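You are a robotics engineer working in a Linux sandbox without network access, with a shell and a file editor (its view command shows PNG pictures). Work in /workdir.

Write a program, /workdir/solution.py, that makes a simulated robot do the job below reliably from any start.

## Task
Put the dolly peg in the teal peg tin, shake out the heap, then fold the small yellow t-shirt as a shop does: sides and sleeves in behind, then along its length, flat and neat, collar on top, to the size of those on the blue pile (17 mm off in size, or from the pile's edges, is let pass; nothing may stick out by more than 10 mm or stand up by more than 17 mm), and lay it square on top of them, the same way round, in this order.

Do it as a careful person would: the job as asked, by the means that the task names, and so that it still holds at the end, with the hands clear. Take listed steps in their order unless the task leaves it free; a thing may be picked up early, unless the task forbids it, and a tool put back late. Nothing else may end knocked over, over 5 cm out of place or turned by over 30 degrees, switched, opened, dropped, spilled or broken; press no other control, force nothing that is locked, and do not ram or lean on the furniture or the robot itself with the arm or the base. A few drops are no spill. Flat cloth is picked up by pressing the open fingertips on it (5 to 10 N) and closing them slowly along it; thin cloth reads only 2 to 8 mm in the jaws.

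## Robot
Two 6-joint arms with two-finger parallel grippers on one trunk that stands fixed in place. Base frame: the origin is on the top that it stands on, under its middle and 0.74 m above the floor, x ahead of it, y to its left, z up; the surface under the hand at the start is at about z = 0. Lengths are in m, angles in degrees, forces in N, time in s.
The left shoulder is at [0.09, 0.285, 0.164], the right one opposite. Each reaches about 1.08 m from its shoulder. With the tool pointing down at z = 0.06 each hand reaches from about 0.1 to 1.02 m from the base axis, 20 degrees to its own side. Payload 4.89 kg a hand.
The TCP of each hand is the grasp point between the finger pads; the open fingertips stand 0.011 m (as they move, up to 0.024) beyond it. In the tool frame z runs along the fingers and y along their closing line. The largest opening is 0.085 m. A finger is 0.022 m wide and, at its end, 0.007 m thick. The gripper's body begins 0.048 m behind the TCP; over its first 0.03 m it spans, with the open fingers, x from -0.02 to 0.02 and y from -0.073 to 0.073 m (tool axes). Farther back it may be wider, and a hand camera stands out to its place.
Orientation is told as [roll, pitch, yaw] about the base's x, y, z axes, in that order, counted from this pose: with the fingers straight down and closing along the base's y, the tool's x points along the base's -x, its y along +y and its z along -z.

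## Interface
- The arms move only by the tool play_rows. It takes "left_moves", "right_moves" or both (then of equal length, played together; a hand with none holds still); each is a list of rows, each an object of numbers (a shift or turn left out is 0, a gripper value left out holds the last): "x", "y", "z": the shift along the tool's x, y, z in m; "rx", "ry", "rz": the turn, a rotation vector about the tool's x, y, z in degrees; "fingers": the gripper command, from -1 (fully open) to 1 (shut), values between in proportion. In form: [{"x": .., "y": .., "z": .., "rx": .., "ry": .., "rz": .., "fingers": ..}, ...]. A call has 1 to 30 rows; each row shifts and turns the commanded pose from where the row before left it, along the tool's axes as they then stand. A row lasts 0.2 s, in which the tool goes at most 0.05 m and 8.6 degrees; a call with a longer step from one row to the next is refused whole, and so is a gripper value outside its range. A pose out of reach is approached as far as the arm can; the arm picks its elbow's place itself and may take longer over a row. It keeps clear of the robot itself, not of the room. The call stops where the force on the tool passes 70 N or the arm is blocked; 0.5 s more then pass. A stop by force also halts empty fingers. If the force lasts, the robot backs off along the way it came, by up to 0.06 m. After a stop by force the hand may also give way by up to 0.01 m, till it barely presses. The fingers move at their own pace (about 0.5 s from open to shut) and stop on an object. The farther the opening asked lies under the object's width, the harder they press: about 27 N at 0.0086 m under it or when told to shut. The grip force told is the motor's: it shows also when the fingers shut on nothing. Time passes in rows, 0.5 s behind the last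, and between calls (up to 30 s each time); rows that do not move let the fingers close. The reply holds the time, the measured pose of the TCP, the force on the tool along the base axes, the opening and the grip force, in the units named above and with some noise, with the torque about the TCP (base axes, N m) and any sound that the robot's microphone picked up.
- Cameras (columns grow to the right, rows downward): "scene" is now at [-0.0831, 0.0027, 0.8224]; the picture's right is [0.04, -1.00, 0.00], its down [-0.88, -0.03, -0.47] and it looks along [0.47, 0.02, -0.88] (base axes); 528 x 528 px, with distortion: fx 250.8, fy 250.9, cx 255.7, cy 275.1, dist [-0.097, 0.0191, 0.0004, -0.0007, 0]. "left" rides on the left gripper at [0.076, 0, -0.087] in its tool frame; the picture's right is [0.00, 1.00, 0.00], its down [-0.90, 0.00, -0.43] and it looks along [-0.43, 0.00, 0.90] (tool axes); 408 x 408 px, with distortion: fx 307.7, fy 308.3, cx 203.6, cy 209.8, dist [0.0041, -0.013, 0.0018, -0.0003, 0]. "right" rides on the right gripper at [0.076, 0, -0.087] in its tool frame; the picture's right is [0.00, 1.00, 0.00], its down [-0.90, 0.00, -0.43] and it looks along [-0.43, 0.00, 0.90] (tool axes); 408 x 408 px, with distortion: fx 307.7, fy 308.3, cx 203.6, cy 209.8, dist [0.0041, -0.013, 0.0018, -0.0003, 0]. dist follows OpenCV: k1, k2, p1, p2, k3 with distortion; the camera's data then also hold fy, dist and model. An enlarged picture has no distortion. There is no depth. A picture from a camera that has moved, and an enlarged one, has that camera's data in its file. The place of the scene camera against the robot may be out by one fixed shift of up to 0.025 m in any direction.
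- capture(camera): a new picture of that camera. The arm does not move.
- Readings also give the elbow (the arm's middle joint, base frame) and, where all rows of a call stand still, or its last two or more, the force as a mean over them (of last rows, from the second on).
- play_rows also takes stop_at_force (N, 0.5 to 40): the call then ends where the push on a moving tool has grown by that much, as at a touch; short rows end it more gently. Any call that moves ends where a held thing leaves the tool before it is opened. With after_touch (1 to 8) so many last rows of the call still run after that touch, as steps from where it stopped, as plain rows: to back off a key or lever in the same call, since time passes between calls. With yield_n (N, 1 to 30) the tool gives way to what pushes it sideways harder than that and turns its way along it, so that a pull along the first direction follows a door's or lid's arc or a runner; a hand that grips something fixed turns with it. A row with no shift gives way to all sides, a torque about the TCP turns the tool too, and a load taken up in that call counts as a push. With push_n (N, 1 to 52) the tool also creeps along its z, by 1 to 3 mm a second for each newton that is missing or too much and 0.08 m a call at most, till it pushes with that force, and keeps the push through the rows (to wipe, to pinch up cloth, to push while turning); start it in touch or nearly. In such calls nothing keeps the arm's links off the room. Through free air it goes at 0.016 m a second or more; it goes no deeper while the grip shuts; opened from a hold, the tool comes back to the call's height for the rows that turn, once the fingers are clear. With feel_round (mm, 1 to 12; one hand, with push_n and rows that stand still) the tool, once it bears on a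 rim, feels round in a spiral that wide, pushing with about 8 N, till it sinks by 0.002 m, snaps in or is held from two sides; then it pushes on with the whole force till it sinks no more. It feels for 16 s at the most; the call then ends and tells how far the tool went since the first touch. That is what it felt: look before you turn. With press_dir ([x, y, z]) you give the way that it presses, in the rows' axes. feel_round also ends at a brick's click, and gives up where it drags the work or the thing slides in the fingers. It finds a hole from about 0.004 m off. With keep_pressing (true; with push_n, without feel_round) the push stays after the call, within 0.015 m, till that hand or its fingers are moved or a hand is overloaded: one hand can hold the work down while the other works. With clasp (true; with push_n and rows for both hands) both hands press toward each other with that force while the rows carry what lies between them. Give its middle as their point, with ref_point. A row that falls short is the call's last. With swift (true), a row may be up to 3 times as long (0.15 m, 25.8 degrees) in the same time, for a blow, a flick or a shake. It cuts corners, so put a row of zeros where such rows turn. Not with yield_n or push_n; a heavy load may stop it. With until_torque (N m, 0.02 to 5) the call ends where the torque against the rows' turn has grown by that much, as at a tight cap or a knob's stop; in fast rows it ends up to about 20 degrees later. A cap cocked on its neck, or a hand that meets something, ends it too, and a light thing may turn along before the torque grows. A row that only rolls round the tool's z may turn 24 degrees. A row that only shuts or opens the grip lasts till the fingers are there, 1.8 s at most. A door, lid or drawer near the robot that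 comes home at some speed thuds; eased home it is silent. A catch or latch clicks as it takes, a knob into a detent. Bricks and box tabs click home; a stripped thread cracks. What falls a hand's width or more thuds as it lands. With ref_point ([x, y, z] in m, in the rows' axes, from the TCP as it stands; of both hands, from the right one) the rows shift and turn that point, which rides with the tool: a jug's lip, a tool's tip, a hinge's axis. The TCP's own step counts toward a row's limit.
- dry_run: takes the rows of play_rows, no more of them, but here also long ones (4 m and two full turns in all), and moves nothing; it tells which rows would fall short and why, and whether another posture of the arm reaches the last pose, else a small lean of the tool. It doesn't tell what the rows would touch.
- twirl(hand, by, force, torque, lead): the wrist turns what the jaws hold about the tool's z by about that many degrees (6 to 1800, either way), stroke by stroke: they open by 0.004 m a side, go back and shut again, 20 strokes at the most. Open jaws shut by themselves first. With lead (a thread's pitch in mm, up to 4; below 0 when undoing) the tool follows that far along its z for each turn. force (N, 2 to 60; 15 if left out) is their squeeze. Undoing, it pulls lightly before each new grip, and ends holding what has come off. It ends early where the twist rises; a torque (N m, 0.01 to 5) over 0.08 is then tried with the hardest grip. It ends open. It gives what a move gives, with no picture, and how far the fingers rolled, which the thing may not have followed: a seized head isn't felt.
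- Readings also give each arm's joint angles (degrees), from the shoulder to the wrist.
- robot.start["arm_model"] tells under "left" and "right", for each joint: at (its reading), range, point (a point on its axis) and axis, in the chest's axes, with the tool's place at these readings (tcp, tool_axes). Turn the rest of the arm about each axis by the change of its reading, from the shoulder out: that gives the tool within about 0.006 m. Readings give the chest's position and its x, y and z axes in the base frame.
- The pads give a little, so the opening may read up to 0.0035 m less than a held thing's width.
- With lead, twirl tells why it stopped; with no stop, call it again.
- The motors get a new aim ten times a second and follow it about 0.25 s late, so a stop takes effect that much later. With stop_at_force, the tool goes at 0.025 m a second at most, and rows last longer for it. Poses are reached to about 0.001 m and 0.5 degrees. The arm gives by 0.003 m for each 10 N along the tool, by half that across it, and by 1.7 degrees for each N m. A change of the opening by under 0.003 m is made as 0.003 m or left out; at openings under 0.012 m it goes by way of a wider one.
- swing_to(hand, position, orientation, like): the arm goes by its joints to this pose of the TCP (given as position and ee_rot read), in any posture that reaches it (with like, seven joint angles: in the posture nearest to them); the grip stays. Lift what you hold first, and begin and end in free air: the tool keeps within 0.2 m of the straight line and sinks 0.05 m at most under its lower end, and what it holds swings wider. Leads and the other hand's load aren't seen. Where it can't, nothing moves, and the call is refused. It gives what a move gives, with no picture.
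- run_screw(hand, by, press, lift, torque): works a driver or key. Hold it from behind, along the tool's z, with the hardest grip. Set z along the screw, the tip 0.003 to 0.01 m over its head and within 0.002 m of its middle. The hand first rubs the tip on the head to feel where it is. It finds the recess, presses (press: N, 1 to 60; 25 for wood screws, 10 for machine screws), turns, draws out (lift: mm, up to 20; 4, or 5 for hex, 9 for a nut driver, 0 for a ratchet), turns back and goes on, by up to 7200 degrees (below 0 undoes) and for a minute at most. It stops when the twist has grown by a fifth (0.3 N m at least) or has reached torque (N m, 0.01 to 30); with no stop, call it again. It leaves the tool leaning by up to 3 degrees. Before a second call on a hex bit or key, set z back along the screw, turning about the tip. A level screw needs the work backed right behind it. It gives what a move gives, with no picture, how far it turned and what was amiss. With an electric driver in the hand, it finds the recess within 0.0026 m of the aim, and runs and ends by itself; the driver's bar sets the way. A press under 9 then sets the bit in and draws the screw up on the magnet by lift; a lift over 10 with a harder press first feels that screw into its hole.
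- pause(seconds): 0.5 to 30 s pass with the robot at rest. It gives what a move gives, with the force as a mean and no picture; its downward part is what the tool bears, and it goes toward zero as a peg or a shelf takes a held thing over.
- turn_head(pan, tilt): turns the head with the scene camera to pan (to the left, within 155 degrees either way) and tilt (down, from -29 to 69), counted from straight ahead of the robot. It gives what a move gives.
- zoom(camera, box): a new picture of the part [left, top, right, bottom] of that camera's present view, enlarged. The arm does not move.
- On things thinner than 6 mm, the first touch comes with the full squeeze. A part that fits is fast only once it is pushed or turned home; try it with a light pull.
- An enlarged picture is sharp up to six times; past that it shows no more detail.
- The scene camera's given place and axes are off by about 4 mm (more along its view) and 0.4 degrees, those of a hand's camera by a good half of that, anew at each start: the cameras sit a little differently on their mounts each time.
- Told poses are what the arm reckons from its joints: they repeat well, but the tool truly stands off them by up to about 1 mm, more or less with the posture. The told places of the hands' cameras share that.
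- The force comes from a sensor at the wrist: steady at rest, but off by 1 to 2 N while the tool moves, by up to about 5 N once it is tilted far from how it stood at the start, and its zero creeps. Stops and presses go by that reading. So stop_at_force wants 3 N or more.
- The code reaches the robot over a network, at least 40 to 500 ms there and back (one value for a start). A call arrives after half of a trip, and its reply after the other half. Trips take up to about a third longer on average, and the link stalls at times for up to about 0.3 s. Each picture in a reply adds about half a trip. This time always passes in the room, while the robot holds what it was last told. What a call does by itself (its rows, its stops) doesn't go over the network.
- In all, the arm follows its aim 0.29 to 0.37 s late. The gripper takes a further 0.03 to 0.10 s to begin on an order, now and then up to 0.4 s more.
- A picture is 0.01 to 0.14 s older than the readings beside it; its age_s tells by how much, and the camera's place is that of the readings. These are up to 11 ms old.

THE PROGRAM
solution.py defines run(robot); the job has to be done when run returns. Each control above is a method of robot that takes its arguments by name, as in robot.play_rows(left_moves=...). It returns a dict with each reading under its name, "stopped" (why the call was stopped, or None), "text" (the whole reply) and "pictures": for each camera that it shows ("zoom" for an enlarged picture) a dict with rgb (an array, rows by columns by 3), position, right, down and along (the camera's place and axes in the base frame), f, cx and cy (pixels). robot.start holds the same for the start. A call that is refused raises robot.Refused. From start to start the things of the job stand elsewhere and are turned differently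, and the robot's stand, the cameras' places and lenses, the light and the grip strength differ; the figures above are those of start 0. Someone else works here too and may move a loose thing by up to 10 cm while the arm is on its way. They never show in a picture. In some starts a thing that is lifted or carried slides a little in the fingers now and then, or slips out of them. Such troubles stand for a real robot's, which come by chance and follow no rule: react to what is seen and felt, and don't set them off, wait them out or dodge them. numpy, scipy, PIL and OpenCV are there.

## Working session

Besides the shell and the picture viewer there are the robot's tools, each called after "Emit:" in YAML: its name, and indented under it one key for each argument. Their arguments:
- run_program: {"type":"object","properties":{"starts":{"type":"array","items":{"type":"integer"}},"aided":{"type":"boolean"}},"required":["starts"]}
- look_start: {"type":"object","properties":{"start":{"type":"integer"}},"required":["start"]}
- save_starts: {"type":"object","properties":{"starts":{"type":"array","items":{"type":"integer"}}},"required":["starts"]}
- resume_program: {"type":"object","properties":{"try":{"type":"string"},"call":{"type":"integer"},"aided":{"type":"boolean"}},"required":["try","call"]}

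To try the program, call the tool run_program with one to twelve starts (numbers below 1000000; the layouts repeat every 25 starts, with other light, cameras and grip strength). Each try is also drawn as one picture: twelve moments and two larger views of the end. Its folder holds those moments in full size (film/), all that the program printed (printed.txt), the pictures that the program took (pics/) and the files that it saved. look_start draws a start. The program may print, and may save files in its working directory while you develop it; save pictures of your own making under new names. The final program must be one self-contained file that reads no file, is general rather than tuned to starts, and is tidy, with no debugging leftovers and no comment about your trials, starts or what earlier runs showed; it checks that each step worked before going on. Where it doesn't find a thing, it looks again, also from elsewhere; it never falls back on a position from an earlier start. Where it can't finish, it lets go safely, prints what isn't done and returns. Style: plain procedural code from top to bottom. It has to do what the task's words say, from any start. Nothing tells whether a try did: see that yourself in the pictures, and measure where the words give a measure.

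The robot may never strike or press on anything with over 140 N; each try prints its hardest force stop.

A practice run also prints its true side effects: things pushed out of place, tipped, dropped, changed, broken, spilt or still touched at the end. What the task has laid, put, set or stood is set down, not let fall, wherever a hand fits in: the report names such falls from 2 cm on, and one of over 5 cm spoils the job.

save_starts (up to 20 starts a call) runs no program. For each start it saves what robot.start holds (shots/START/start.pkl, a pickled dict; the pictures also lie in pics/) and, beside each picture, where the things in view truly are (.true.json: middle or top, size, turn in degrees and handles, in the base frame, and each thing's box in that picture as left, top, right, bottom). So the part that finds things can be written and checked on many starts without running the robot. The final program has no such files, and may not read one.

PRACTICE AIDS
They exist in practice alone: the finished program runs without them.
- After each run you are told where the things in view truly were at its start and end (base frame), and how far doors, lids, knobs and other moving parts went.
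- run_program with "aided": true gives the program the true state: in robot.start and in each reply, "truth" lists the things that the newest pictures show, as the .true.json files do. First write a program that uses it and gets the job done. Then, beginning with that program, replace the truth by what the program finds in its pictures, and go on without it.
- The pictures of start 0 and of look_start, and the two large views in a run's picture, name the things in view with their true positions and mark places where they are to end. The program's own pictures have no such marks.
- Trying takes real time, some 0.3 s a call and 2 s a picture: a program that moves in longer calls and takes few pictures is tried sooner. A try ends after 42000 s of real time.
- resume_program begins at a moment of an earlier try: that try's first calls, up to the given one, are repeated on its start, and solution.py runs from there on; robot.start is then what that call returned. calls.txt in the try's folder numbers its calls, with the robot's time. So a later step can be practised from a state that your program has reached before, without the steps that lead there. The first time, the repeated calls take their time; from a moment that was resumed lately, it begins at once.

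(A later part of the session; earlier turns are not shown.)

Emit:
run_program:
  starts: [0,1,2,3,4,5]
  aided: true

```text
start 0: the program ran to its end; ended at 10 s after 85 calls; force stops 0; side effects: none; picture: runs/020_start0/film.png
truly, at the start (base frame, m): dolly peg middle [0.024, -0.074, 0.008], turned 3.0 degrees; tin top [0.031, -0.22, 0.004], turned -91.0 degrees; small yellow t-shirt middle [0.165, 0.209, 0.033], its own corners (two of the hem, then the upper outer ends) [[0.097, 0.209, 0.001], [0.156, 0.211, 0.001], [0.199, 0.11, 0.001], [0.11, 0.287, 0.001]], the middle of its top edge [0.254, 0.203, 0.008], 19% lying open; ironing basket middle [0.435, 0.408, 0.023], turned -1.0 degrees; folded blue t-shirt middle [0.211, -0.188, 0.031], turned -87.0 degrees; folded blue t-shirt middle [0.222, -0.183, 0.01], turned -90.0 degrees
truly, at the end (base frame, m): dolly peg middle [0.024, -0.074, 0.008], turned 3.0 degrees; tin top [0.031, -0.22, 0.004], turned -91.0 degrees; small yellow t-shirt middle [0.165, 0.209, 0.033], its own corners (two of the hem, then the upper outer ends) [[0.097, 0.209, 0.001], [0.156, 0.211, 0.001], [0.199, 0.11, 0.001], [0.11, 0.287, 0.001]], the middle of its top edge [0.254, 0.203, 0.008], 19% lying open; folded blue t-shirt middle [0.211, -0.188, 0.031], turned -87.0 degrees; folded blue t-shirt middle [0.222, -0.183, 0.01], turned -90.0 degrees

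start 1: the program ran to its end; ended at 30 s after 85 calls; force stops 0; side effects: none; picture: runs/020_start1/film.png
truly, at the start (base frame, m): dolly peg middle [0.028, -0.093, 0.008], turned 12.0 degrees; tin top [0.023, -0.232, 0.004], turned -80.0 degrees; small yellow t-shirt middle [0.165, 0.209, 0.033], its own corners (two of the hem, then the upper outer ends) [[0.097, 0.209, 0.001], [0.156, 0.211, 0.001], [0.199, 0.11, 0.001], [0.11, 0.287, 0.001]], the middle of its top edge [0.254, 0.203, 0.008], 19% lying open; ironing basket middle [0.509, 0.389, 0.023], turned -11.0 degrees
truly, at the end (base frame, m): dolly peg middle [0.028, -0.093, 0.008], turned 12.0 degrees; tin top [0.023, -0.232, 0.004], turned -80.0 degrees; small yellow t-shirt middle [0.165, 0.209, 0.033], its own corners (two of the hem, then the upper outer ends) [[0.097, 0.209, 0.001], [0.156, 0.211, 0.001], [0.199, 0.11, 0.001], [0.11, 0.287, 0.001]], the middle of its top edge [0.254, 0.203, 0.008], 19% lying open; folded blue t-shirt middle [0.224, -0.223, 0.031], turned -83.0 degrees; folded blue t-shirt middle [0.236, -0.214, 0.01], turned -86.0 degrees

start 2: the program ran to its end; ended at 14 s after 85 calls; force stops 0; side effects: none; picture: runs/020_start2/film.png
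truly, at the start (base frame, m): dolly peg middle [0.031, -0.093, 0.008], turned -26.0 degrees; tin top [0.007, -0.216, 0.004], turned -88.0 degrees; small yellow t-shirt middle [0.155, 0.191, 0.033], its own corners (two of the hem, then the upper outer ends) [[0.223, 0.191, 0.001], [0.164, 0.189, 0.001], [0.121, 0.29, 0.001], [0.21, 0.113, 0.001]], the middle of its top edge [0.066, 0.197, 0.008], 19% lying open; ironing basket middle [0.484, 0.385, 0.023], turned -13.0 degrees; folded blue t-shirt middle [0.216, -0.197, 0.031], turned -93.0 degrees; folded blue t-shirt middle [0.226, -0.196, 0.01], turned -95.0 degrees
truly, at the end (base frame, m): dolly peg middle [0.031, -0.093, 0.008], turned -26.0 degrees; tin top [0.007, -0.216, 0.004], turned -88.0 degrees; small yellow t-shirt middle [0.155, 0.191, 0.033], its own corners (two of the hem, then the upper outer ends) [[0.223, 0.191, 0.001], [0.164, 0.189, 0.001], [0.121, 0.29, 0.001], [0.21, 0.113, 0.001]], the middle of its top edge [0.066, 0.197, 0.008], 19% lying open; folded blue t-shirt middle [0.216, -0.197, 0.031], turned -93.0 degrees; folded blue t-shirt middle [0.226, -0.196, 0.01], turned -95.0 degrees

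start 3: the program ran to its end; ended at 16 s after 85 calls; force stops 0; side effects: none; picture: runs/020_start3/film.png
truly, at the start (base frame, m): dolly peg middle [0.027, -0.102, 0.008], turned 1.0 degrees; tin top [0.022, -0.228, 0.004], turned -83.0 degrees; small yellow t-shirt middle [0.155, 0.191, 0.033], its own corners (two of the hem, then the upper outer ends) [[0.223, 0.191, 0.001], [0.164, 0.189, 0.001], [0.121, 0.29, 0.001], [0.21, 0.113, 0.001]], the middle of its top edge [0.066, 0.197, 0.008], 19% lying open; ironing basket middle [0.466, 0.421, 0.023], turned 1.0 degrees
truly, at the end (base frame, m): dolly peg middle [0.027, -0.102, 0.008], turned 1.0 degrees; tin top [0.022, -0.228, 0.004], turned -83.0 degrees; small yellow t-shirt middle [0.155, 0.191, 0.033], its own corners (two of the hem, then the upper outer ends) [[0.223, 0.191, 0.001], [0.164, 0.189, 0.001], [0.121, 0.29, 0.001], [0.21, 0.113, 0.001]], the middle of its top edge [0.066, 0.197, 0.008], 19% lying open; folded blue t-shirt middle [0.222, -0.214, 0.031], turned -92.0 degrees; folded blue t-shirt middle [0.232, -0.212, 0.01], turned -94.0 degrees

start 4: the program ran to its end; ended at 10 s after 85 calls; force stops 0; side effects: none; picture: runs/020_start4/film.png
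truly, at the start (base frame, m): dolly peg middle [0.031, -0.103, 0.008], turned -40.0 degrees; tin top [0.012, -0.235, 0.004], turned -90.0 degrees; small yellow t-shirt middle [0.165, 0.209, 0.033], its own corners (two of the hem, then the upper outer ends) [[0.097, 0.209, 0.001], [0.156, 0.211, 0.001], [0.199, 0.11, 0.001], [0.11, 0.287, 0.001]], the middle of its top edge [0.254, 0.203, 0.008], 19% lying open; ironing basket middle [0.464, 0.404, 0.023], turned 2.0 degrees
truly, at the end (base frame, m): dolly peg middle [0.031, -0.103, 0.008], turned -40.0 degrees; tin top [0.012, -0.235, 0.004], turned -90.0 degrees; small yellow t-shirt middle [0.165, 0.209, 0.033], its own corners (two of the hem, then the upper outer ends) [[0.097, 0.209, 0.001], [0.156, 0.211, 0.001], [0.199, 0.11, 0.001], [0.11, 0.287, 0.001]], the middle of its top edge [0.254, 0.203, 0.008], 19% lying open; folded blue t-shirt middle [0.219, -0.237, 0.031], turned -95.0 degrees; folded blue t-shirt middle [0.229, -0.239, 0.01], turned -97.0 degrees

start 5: the program ran to its end; ended at 12 s after 85 calls; force stops 0; side effects: none; picture: runs/020_start5/film.png
truly, at the start (base frame, m): dolly peg middle [0.01, -0.095, 0.008], turned -20.0 degrees; tin top [0.003, -0.218, 0.004], turned -98.0 degrees; small yellow t-shirt middle [0.165, 0.209, 0.033], its own corners (two of the hem, then the upper outer ends) [[0.097, 0.209, 0.001], [0.156, 0.211, 0.001], [0.199, 0.11, 0.001], [0.11, 0.287, 0.001]], the middle of its top edge [0.254, 0.203, 0.008], 19% lying open; ironing basket middle [0.537, 0.415, 0.023], turned 10.0 degrees; folded blue t-shirt middle [0.225, -0.229, 0.031], turned -88.0 degrees; folded blue t-shirt middle [0.235, -0.225, 0.01], turned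 -91.0 degrees
truly, at the end (base frame, m): dolly peg middle [0.01, -0.095, 0.008], turned -20.0 degrees; tin top [0.003, -0.218, 0.004], turned -98.0 degrees; small yellow t-shirt middle [0.165, 0.209, 0.033], its own corners (two of the hem, then the upper outer ends) [[0.097, 0.209, 0.001], [0.156, 0.211, 0.001], [0.199, 0.11, 0.001], [0.11, 0.287, 0.001]], the middle of its top edge [0.254, 0.203, 0.008], 19% lying open; folded blue t-shirt middle [0.225, -0.229, 0.031], turned -88.0 degrees; folded blue t-shirt middle [0.235, -0.225, 0.01], turned -91.0 degrees
```

```bash
cd /workdir && for k in 0 1 2 3 4 5; do grep RES runs/020_start$k/log.txt | cut -c5-40 > tmp/s$k.txt; done; paste tmp/s0.txt tmp/s1.txt tmp/s2.txt | column -t -s $'\t'; paste tmp/s3.txt tmp/s4.txt tmp/s5.txt | column -t -s $'\t'
```

```text
bash: column: command not found
bash: column: command not found
```

```bash
cd /workdir && ls && cat mk.sh && wc -l *.py && for k in 0 1 2 3 4 5; do echo "== $k"; grep RES runs/020_start$k/log.txt; done
```

```text
__pycache__
core.py
data14.py
dev.py
e.py
fit.py
ghost.py
lib.py
log.txt
mk.sh
mock.py
mont.py
old
p1_motion.py
p2_sight.py
p3_shirt.py
p4_cloth.py
pics
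runs
scan.py
shots
solution.py
start0
tmp
tools_m.py
vis.py
vm.py
#!/bin/bash
cat p1_motion.py p2_sight.py p4_cloth.py p3_shirt.py dev.py "${@:-e.py}" > solution.py; python3 -m py_compile solution.py; date
   169 core.py
    19 data14.py
    42 dev.py
   101 e.py
    82 fit.py
    50 ghost.py
   144 lib.py
    69 mock.py
    14 mont.py
   180 p1_motion.py
   166 p2_sight.py
    74 p3_shirt.py
   339 p4_cloth.py
    18 scan.py
   819 solution.py
    17 tools_m.py
    28 vis.py
    26 vm.py
  2357 total
== 0
RES y -0.245 x 0.118 splay 2 rows pitch 0,15,30,45,60,75; cols inward 0,8,16,24,32,40,48
RES    0  Rb Rb ok ok ok ok ok
RES   15  Rb Rb ok ok ok ok ok
RES   30  Rb Rb ok ok ok ok ok
RES   45  Rb Rb Rb ok ok ok ok
RES   60  Rb Rb Rb ok ok ok ok
RES   75  Rb Rb Rb Rb ok ok ok
RES y -0.245 x 0.118 splay 12 rows pitch 0,15,30,45,60,75; cols inward 0,8,16,24,32,40,48
RES    0  Rb Rb Rb ok ok ok ok
RES   15  Rb Rb Rb ok ok ok ok
RES   30  Rb Rb Rb Rb ok ok ok
RES   45  Rb Rb Rb Rb ok ok ok
RES   60  Rb Rb Rb Rb ok ok ok
RES   75  Rb Rb Rb Rb Rb ok ok
== 1
RES y -0.22 x 0.118 splay 2 rows pitch 0,15,30,45,60,75; cols inward 0,8,16,24,32,40,48
RES    0  Rb ok ok ok ok ok ok
RES   15  Rb Rb ok ok ok ok ok
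RES   30  Rb Rb ok ok ok ok ok
RES   45  Rb Rb ok ok ok ok ok
RES   60  Rb Rb ok ok ok ok ok
RES   75  Rb Rb Rb ok ok ok ok
RES y -0.22 x 0.118 splay 12 rows pitch 0,15,30,45,60,75; cols inward 0,8,16,24,32,40,48
RES    0  Rb Rb Rb ok ok ok ok
RES   15  Rb Rb Rb ok ok ok ok
RES   30  Rb Rb Rb ok ok ok ok
RES   45  Rb Rb Rb ok ok ok ok
RES   60  Rb Rb Rb Rb ok ok ok
RES   75  Rb Rb Rb Rb Rb ok ok
== 2
RES y -0.195 x 0.118 splay 2 rows pitch 0,15,30,45,60,75; cols inward 0,8,16,24,32,40,48
RES    0  Rb ok ok ok ok ok ok
RES   15  Rb ok ok ok ok ok ok
RES   30  Rb ok ok ok ok ok ok
RES   45  Rb ok ok ok ok ok ok
RES   60  Rb ok ok ok ok ok ok
RES   75  Rb Rb ok ok ok ok ok
RES y -0.195 x 0.118 splay 12 rows pitch 0,15,30,45,60,75; cols inward 0,8,16,24,32,40,48
RES    0  Rb Rb ok ok ok ok ok
RES   15  Rb Rb ok ok ok ok ok
RES   30  Rb Rb ok ok ok ok ok
RES   45  Rb Rb ok ok ok ok ok
RES   60  Rb Rb Rb ok ok ok ok
RES   75  Rb Rb Rb ok ok ok ok
== 3
RES y -0.245 x 0.14 splay 2 rows pitch 0,15,30,45,60,75; cols inward 0,8,16,24,32,40,48
RES    0  Rb Rb ok ok ok ok ok
RES   15  Rb Rb ok ok ok ok ok
RES   30  Rb ok ok ok ok ok ok
RES   45  Rb ok ok ok ok ok ok
RES   60  Rb ok ok ok ok ok ok
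RES   75  Rb Rb ok ok ok ok ok
RES y -0.245 x 0.14 splay 12 rows pitch 0,15,30,45,60,75; cols inward 0,8,16,24,32,40,48
RES    0  Rb Rb Rb ok ok ok ok
RES   15  Rb Rb Rb ok ok ok ok
RES   30  Rb Rb Rb ok ok ok ok
RES   45  Rb Rb Rb ok ok ok ok
RES   60  Rb Rb ok ok ok ok ok
RES   75  Rb Rb Rb ok ok ok ok
== 4
RES y -0.22 x 0.14 splay 2 rows pitch 0,15,30,45,60,75; cols inward 0,8,16,24,32,40,48
RES    0  Rb ok ok ok ok ok ok
RES   15  Rb ok ok ok ok ok ok
RES   30  Rb ok ok ok ok ok ok
RES   45  Rb ok ok ok ok ok ok
RES   60  Rb ok ok ok ok ok ok
RES   75  Rb ok ok ok ok ok ok
RES y -0.22 x 0.14 splay 12 rows pitch 0,15,30,45,60,75; cols inward 0,8,16,24,32,40,48
RES    0  Rb Rb ok ok ok ok ok
RES   15  Rb Rb ok ok ok ok ok
RES   30  Rb Rb ok ok ok ok ok
RES   45  Rb Rb ok ok ok ok ok
RES   60  Rb Rb ok ok ok ok ok
RES   75  Rb Rb ok ok ok ok ok
== 5
RES y -0.195 x 0.14 splay 2 rows pitch 0,15,30,45,60,75; cols inward 0,8,16,24,32,40,48
RES    0  ok ok ok ok ok ok ok
RES   15  ok ok ok ok ok ok ok
RES   30  ok ok ok ok ok ok ok
RES   45  ok ok ok ok ok ok ok
RES   60  ok ok ok ok ok ok ok
RES   75  ok ok ok ok ok ok ok
RES y -0.195 x 0.14 splay 12 rows pitch 0,15,30,45,60,75; cols inward 0,8,16,24,32,40,48
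RES    0  Rb Rb ok ok ok ok ok
RES   15  Rb Rb ok ok ok ok ok
RES   30  Rb Rb ok ok ok ok ok
RES   45  Rb ok ok ok ok ok ok
RES   60  Rb ok ok ok ok ok ok
RES   75  Rb ok ok ok ok ok ok
```

```bash
cd /workdir && cat p1_motion.py p2_sight.py
```

```text
import numpy as np
import cv2
from scipy import ndimage, spatial
from scipy.spatial.transform import Rotation

HANDS = ('left', 'right')
SIDE = {'left': 1, 'right': -1}
OTHER = {'left': 'right', 'right': 'left'}
OPEN = 0.085
TIP = 0.023         # from the TCP to the ends of the nearly shut fingers
WRIST = 0.265       # from the fingertips to the wrist
NOW = {'reply': None, 'aim': {}, 'mount': {}}


class Trouble(Exception):
    """A step did not go as planned."""


# ---------------------------------------------------------------- plane geometry

def unit(v):
    return np.asarray(v, float) / max(np.linalg.norm(v), 1e-9)


def heading(degrees):
    return np.array([np.cos(np.radians(degrees)), np.sin(np.radians(degrees))])


def bearing(v):
    return float(np.degrees(np.arctan2(v[1], v[0])))


def wrapped(degrees):
    return (degrees + 180) % 360 - 180


def frame_of(pose):
    """A pose is (x, y, direction of the collar). Rows: across the shirt (u) and down its length (v)."""
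    return np.array([heading(pose[2] - 90), -heading(pose[2])])


def on_table(pose, uv):
    return np.asarray(pose[:2]) + np.asarray(uv, float) @ frame_of(pose)


def on_shirt(pose, xy):
    return (np.asarray(xy, float) - pose[:2]) @ frame_of(pose).T


# ---------------------------------------------------------------- moving the hands

def stance(xy, z, yaw, width, lean=(0.0, 0.0)):
    """Place of the fingertips, yaw, lean (degrees, toward where the fingers point) and opening."""
    return np.array([xy[0], xy[1], z, yaw, lean[0], lean[1], width], float)


def varied(s, xy=None, z=None, yaw=None, width=None, lean=None):
    return stance(s[:2] if xy is None else xy, s[2] if z is None else z, s[3] if yaw is None else yaw,
                  s[6] if width is None else width, s[4:6] if lean is None else lean)


def tool_axes(s):
    turn = Rotation.from_rotvec([s[5], -s[4], 0], degrees=True) * Rotation.from_euler('z', s[3], degrees=True)
    return turn.as_matrix() * [-1, 1, -1]


def heard(reply):
    if 'left_position' in reply:
        NOW['reply'] = reply
    return reply


def opening(hand):
    return NOW['reply'][hand + '_grip_width']


def standing(hand):
    """The hand's stance now; the orientation last asked for is kept where the reading agrees with it."""
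    axes = Rotation.from_euler('xyz', NOW['reply'][hand + '_ee_rot'], degrees=True).as_matrix() * [-1, 1, -1]
    lean = np.degrees(np.arccos(np.clip(-axes[2, 2], -1, 1))) * unit(axes[:2, 2])
    yaw = bearing(-(Rotation.from_rotvec([-lean[1], lean[0], 0], degrees=True).as_matrix() @ axes)[:2, 0])
    tip = np.array(NOW['reply'][hand + '_position']) + TIP * axes[:, 2]
    s, aim = stance(tip, tip[2], yaw, opening(hand), lean), NOW['aim'].get(hand)
    if aim is not None:
        s[6] = aim[6]
        if not NOW['reply'].get('stopped') and abs(wrapped(aim[3] - yaw)) + np.linalg.norm(aim[4:6] - lean) < 2:
            s[3:6] = aim[3:6]
    return s


def arm_heading(hand, s):
    wrist = s[:2] - WRIST * tool_axes(s)[:2, 2] - [0.06, 0.42 * SIDE[hand]]
    return bearing(wrist) + SIDE[hand] * np.degrees(np.arcsin(min(0.127 / np.linalg.norm(wrist), 1)))


def wrist_roll(hand, s):
    return wrapped(s[3] - arm_heading(hand, s))


def easy_yaw(hand, xy, yaw):
    """That yaw or its opposite, whichever rolls the wrist less."""
    return yaw if abs(wrist_roll(hand, stance(xy, 0, yaw, 0))) <= 90 else yaw + 180


def fingers(width):
    return float(np.clip(1 - 2 * width / OPEN, -1, 1))


def row_between(a, b):
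    before, after = tool_axes(a), tool_axes(b)
    shift = before.T @ (b[:3] - a[:3] - TIP * (after[:, 2] - before[:, 2]))
    return np.r_[shift, Rotation.from_matrix(before.T @ after).as_rotvec(degrees=True)]


def rows_along(ways, step, turn):
    """Rows that take the hands through their stances in time with each other."""
    rows = {hand: [] for hand in ways}
    last = {hand: standing(hand) for hand in ways}
    for index in range(max(len(way) for way in ways.values())):
        legs, count = {}, 1
        for hand, way in ways.items():
            a, b = last[hand].copy(), way[min(index, len(way) - 1)].copy()
            a[3], b[3] = (arm_heading(hand, s) + wrist_roll(hand, s) for s in (a, b))
            parts = np.array([row_between(a + (b - a) * k / 4, a + (b - a) * (k + 1) / 4) for k in range(4)])
            size = max(np.linalg.norm(parts[:, :3], axis=1).max() / step, np.linalg.norm(parts[:, 3:], axis=1).max() / turn)
            count = max(count, int(np.ceil(4 * size)))
            legs[hand], last[hand] = (a, b), b
        for hand, (a, b) in legs.items():
            for k in range(count):
                row = row_between(a + (b - a) * k / count, a + (b - a) * (k + 1) / count)
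                rows[hand].append(dict(zip(('x', 'y', 'z', 'rx', 'ry', 'rz'), np.round(row, 6).tolist())))
            if abs(b[6] - a[6]) > 0.0005:
                rows[hand][-count]['fingers'] = fingers(b[6])
    return rows


def play(robot, rows, **options):
    reply = heard(robot.play_rows(**{hand + '_moves': r for hand, r in rows.items()}, **options))
    trace(reply, rows)
    return reply


def move(robot, ways, step=0.048, turn=8.2, **options):
    """Takes the hands along their ways and makes sure that they arrived."""
    rows = rows_along(ways, step, turn)
    total = len(next(iter(rows.values())))
    for first in range(0, total, 30):
        reply = play(robot, {hand: r[first:first + 30] for hand, r in rows.items()}, **options)
        if reply['stopped'] or 'out of reach' in reply['text']:
            for hand in ways:
                NOW['aim'].pop(hand, None)
            if 'stop_at_force' in options and 'as was asked' in (reply['stopped'] or ''):
                return
            raise Trouble(reply['stopped'] or 'a pose was out of reach')
    for hand, way in ways.items():
        NOW['aim'][hand] = way[-1].copy()
        if np.linalg.norm(standing(hand)[:3] - way[-1][:3]) > 0.02:
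            raise Trouble('the %s hand did not get where it was sent' % hand)


def in_reach(robot, ways):
    rows = rows_along(ways, 0.3, 60)
    text = robot.dry_run(**{hand + '_moves': r for hand, r in rows.items()})['text']
    say('   dry:', text[:300].replace('\n', ' '))
    return 'every row is in reach' in text


def over(hand, goal, clear=0.08):
    """A way through free air: up, across and down to the goal."""
    start = standing(hand)
    return [varied(start, z=max(start[2], clear)), varied(goal, z=max(goal[2], clear)), goal]


def parked(hand):
    return stance((0.42, 0.48 * SIDE[hand]), 0.25, 0, OPEN)


def travel(robot, goals, clear=0.08):
    """Brings hands to their goals; one that has no goal gets out of the way."""
    move(robot, {hand: over(hand, goals.get(hand, parked(hand)), clear) for hand in HANDS})


# ---------------------------------------------------------------- seeing

CELL = 0.0015
MAP_ORIGIN = np.array([-0.12, -0.75])
MAP_SHAPE = (680, 950)


def project(pic, points):
    d = np.asarray(points, np.float32) - np.asarray(pic['position'], np.float32)
    depth = np.maximum(d @ np.asarray(pic['along'], np.float32), 1e-3)
    x, y = d @ np.asarray(pic['right'], np.float32) / depth, d @ np.asarray(pic['down'], np.float32) / depth
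    if pic.get('dist') is not None:
        k1, k2, p1, p2, k3 = map(float, pic['dist'])
        r2 = np.minimum(x * x + y * y, 2.5)
        s = 1 + r2 * (k1 + r2 * (k2 + r2 * k3))
        x, y = x * s + 2 * p1 * x * y + p2 * (r2 + 2 * x * x), y * s + p1 * (r2 + 2 * y * y) + 2 * p2 * x * y
    return np.stack([pic['cx'] + pic['f'] * x, pic['cy'] + pic.get('fy', pic['f']) * y], -1).astype(np.float32)


def to_cell(xy):
    return (np.asarray(xy, float) - MAP_ORIGIN) / CELL


def to_xy(cell):
    return MAP_ORIGIN + CELL * np.asarray(cell, float)


def value_at(image, xy):
    cells = np.clip(np.round(to_cell(xy)).astype(int), 0, np.array(MAP_SHAPE) - 1)
    return image[cells[..., 0], cells[..., 1]]


def top_view(pic, z=0.003):
    """The picture redrawn as a map of the plane at that height."""
    xy = to_xy(np.stack(np.mgrid[0:MAP_SHAPE[0]:5, 0:MAP_SHAPE[1]:5] + 2.0, -1))
    uv = project(pic, np.concatenate([xy, np.full_like(xy[..., :1], z)], -1))
    uv = cv2.resize(uv, MAP_SHAPE[::-1], interpolation=cv2.INTER_LINEAR)
    return cv2.remap(np.ascontiguousarray(pic['rgb']), uv[..., 0], uv[..., 1], cv2.INTER_LINEAR)


def table_white(view):
    px = view[::4, ::4].reshape(-1, 3).astype(np.float32)
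    px = px[px.min(1) > 0.72 * px.max(1)]
    px = px[px.sum(1) > 0.6 * np.percentile(px.sum(1), 95)]
    return np.median(px, 0)


def ratios(view, white=None):
    """Blue to green, green to red and brightness, all 1 on the bare table."""
    white = table_white(view) if white is None else white
    c = (cv2.GaussianBlur(view.astype(np.float32), (0, 0), 0.7) + 3) / (white + 3)
    return c[..., 2] / c[..., 1], c[..., 1] / c[..., 0], c[..., 1]


def largest(mask):
    labels, count = ndimage.label(mask)
    return labels == 1 + np.argmax(np.bincount(labels.ravel())[1:]) if count else mask


def grown(mask, cells):
    return cv2.dilate(mask.astype(np.uint8), cv2.getStructuringElement(cv2.MORPH_ELLIPSE, (2 * cells + 1,) * 2)) > 0


def area(mask):
    return mask.sum() * CELL ** 2


def shirt_mask(view, white=None):
    bg, gr, light = ratios(view, white)
    core = (bg < 0.58) & (gr > 0.66) & (gr < 1.05) & (light > 0.3)
    core[int(to_cell((0.8, 0))[0]):] = False
    core = largest(ndimage.binary_opening(core, iterations=2))
    return ndimage.binary_fill_holes(ndimage.binary_propagation(core, mask=core | (bg < 0.68) & grown(core, 3)))


def outline(mask):
    contours, _ = cv2.findContours(mask.astype(np.uint8), cv2.RETR_EXTERNAL, cv2.CHAIN_APPROX_NONE)
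    return to_xy(max(contours, key=cv2.contourArea)[:, 0, ::-1])


def rim(points, step=0.003):
    """Evenly spaced points of a closed line, with their outward normals."""
    closed = np.vstack([points, points[:1]])
    run = np.r_[0, np.cumsum(np.linalg.norm(np.diff(closed, axis=0), axis=1))]
    p = np.stack([np.interp(np.arange(0, run[-1], step), run, closed[:, k]) for k in (0, 1)], 1)
    if np.sum(p[:, 0] * np.roll(p[:, 1], -1) - p[:, 1] * np.roll(p[:, 0], -1)) < 0:
        p = p[::-1]
    t = np.roll(p, -2, 0) - np.roll(p, 2, 0)
    t /= np.maximum(np.linalg.norm(t, axis=1, keepdims=True), 1e-9)
    return p, np.stack([t[:, 1], -t[:, 0]], 1)


def joined(half, other):
    """Closed line of one half and the mirror image of another."""
    return np.vstack([half, np.array(other)[::-1] * [-1, 1]])


def settle_pose(shape, edge, pose):
    """Draws the shape's outline onto the seen one; gives the pose and how well each of its points lies."""
    (q, m), (p, n) = shape, edge
    tree = spatial.cKDTree(np.c_[p, 0.02 * n])
    pose = np.array(pose, float)
    for reach in (0.015, 0.01, 0.007, 0.005, 0.005):
        x, normal = on_table(pose, q), m @ frame_of(pose)
        gap, j = tree.query(np.c_[x, 0.02 * normal])
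        weight = np.exp(-0.25 * (gap / (reach + 0.003)) ** 2) * (gap < 3 * reach + 0.005)
        arm = x - x.mean(0)
        a = np.c_[normal, arm[:, 0] * normal[:, 1] - arm[:, 1] * normal[:, 0]] * weight[:, None]
        b = np.sum((p[j] - x) * normal, 1) * weight
        dx, dy, turn = np.linalg.solve(a.T @ a + np.diag([0.1, 0.1, 0.002]), a.T @ b)
        arm = pose[:2] - x.mean(0)
        pose += [dx - turn * arm[1], dy + turn * arm[0], np.degrees(turn)]
    gap, _ = tree.query(np.c_[on_table(pose, q), 0.02 * m @ frame_of(pose)])
    return pose, np.exp(-0.5 * (gap / 0.009) ** 2)


def find_pose(shape, edge, worth):
    """Best lie of the shape on the seen outline, which may show only a part of it."""
    (q, m), (p, n) = shape, edge
    found = []
    for angle in range(0, 360, 6):
        frame = frame_of((0, 0, angle))
        i, j = np.nonzero((m[::2] @ frame) @ n[::2].T > 0.93)
        cells = np.round((p[::2][j] - (q[::2] @ frame)[i] - p.mean(0)) / 0.008).astype(int) + 100
        votes = np.bincount(np.clip(cells, 0, 199) @ [200, 1], worth[::2][i], 40000).reshape(200, 200)
        votes = cv2.GaussianBlur(votes.astype(np.float32), (0, 0), 1.0)
        best = np.unravel_index(np.argmax(votes), votes.shape)
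        found.append((votes[best], np.r_[p.mean(0) + (np.array(best) - 100) * 0.008, angle]))
    fits = [settle_pose(shape, edge, pose) for _, pose in sorted(found, key=lambda f: -f[0])[:12]]
    return max(fits, key=lambda fit: fit[1] @ worth)


def inward_from(mask, tip, reach=0.035):
    points = to_xy(np.argwhere(mask))
    return unit(points[np.linalg.norm(points - tip, axis=1) < reach].mean(0) - tip)


def viewpoint(xy, height, slant=0.0, reverse=False):
    """Stance whose camera, at that height, sees the place clear of the fingers, slanting away from the robot."""
    s = stance((0, 0), 0, 180 * reverse, OPEN, (slant + (15.0 if reverse else -15.0), 0))
    s[:3] = [xy[0] - height * np.tan(np.radians(slant)), xy[1], height] - tool_axes(s) @ [0.076, 0, -0.087 - TIP]
    return s


def trued(pic, camera):
    """The picture with its camera's axes put right."""
    names = ('right', 'down', 'along')
    axes = NOW['mount'].get(camera, np.eye(3)) @ np.array([pic[name] for name in names])
    return dict(pic, **dict(zip(names, axes)))


def picture(robot, camera):
    pic = trued(heard(robot.capture(camera=camera))['pictures'][camera], camera)
    tr()
    return pic


def close_up(robot, camera, pic, point, size):
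    """Enlarged picture of a square of that size round the point."""
    middle = project(pic, point)
    half = min(0.5 * size * pic['f'] / np.linalg.norm(np.asarray(point) - pic['position']), len(pic['rgb']) / 2)
    middle = np.clip(middle, half, len(pic['rgb']) - half)
    box = [int(v) for v in np.r_[middle - half, middle + half]]
    return trued(heard(robot.zoom(camera=camera, box=box))['pictures']['zoom'], camera)
```

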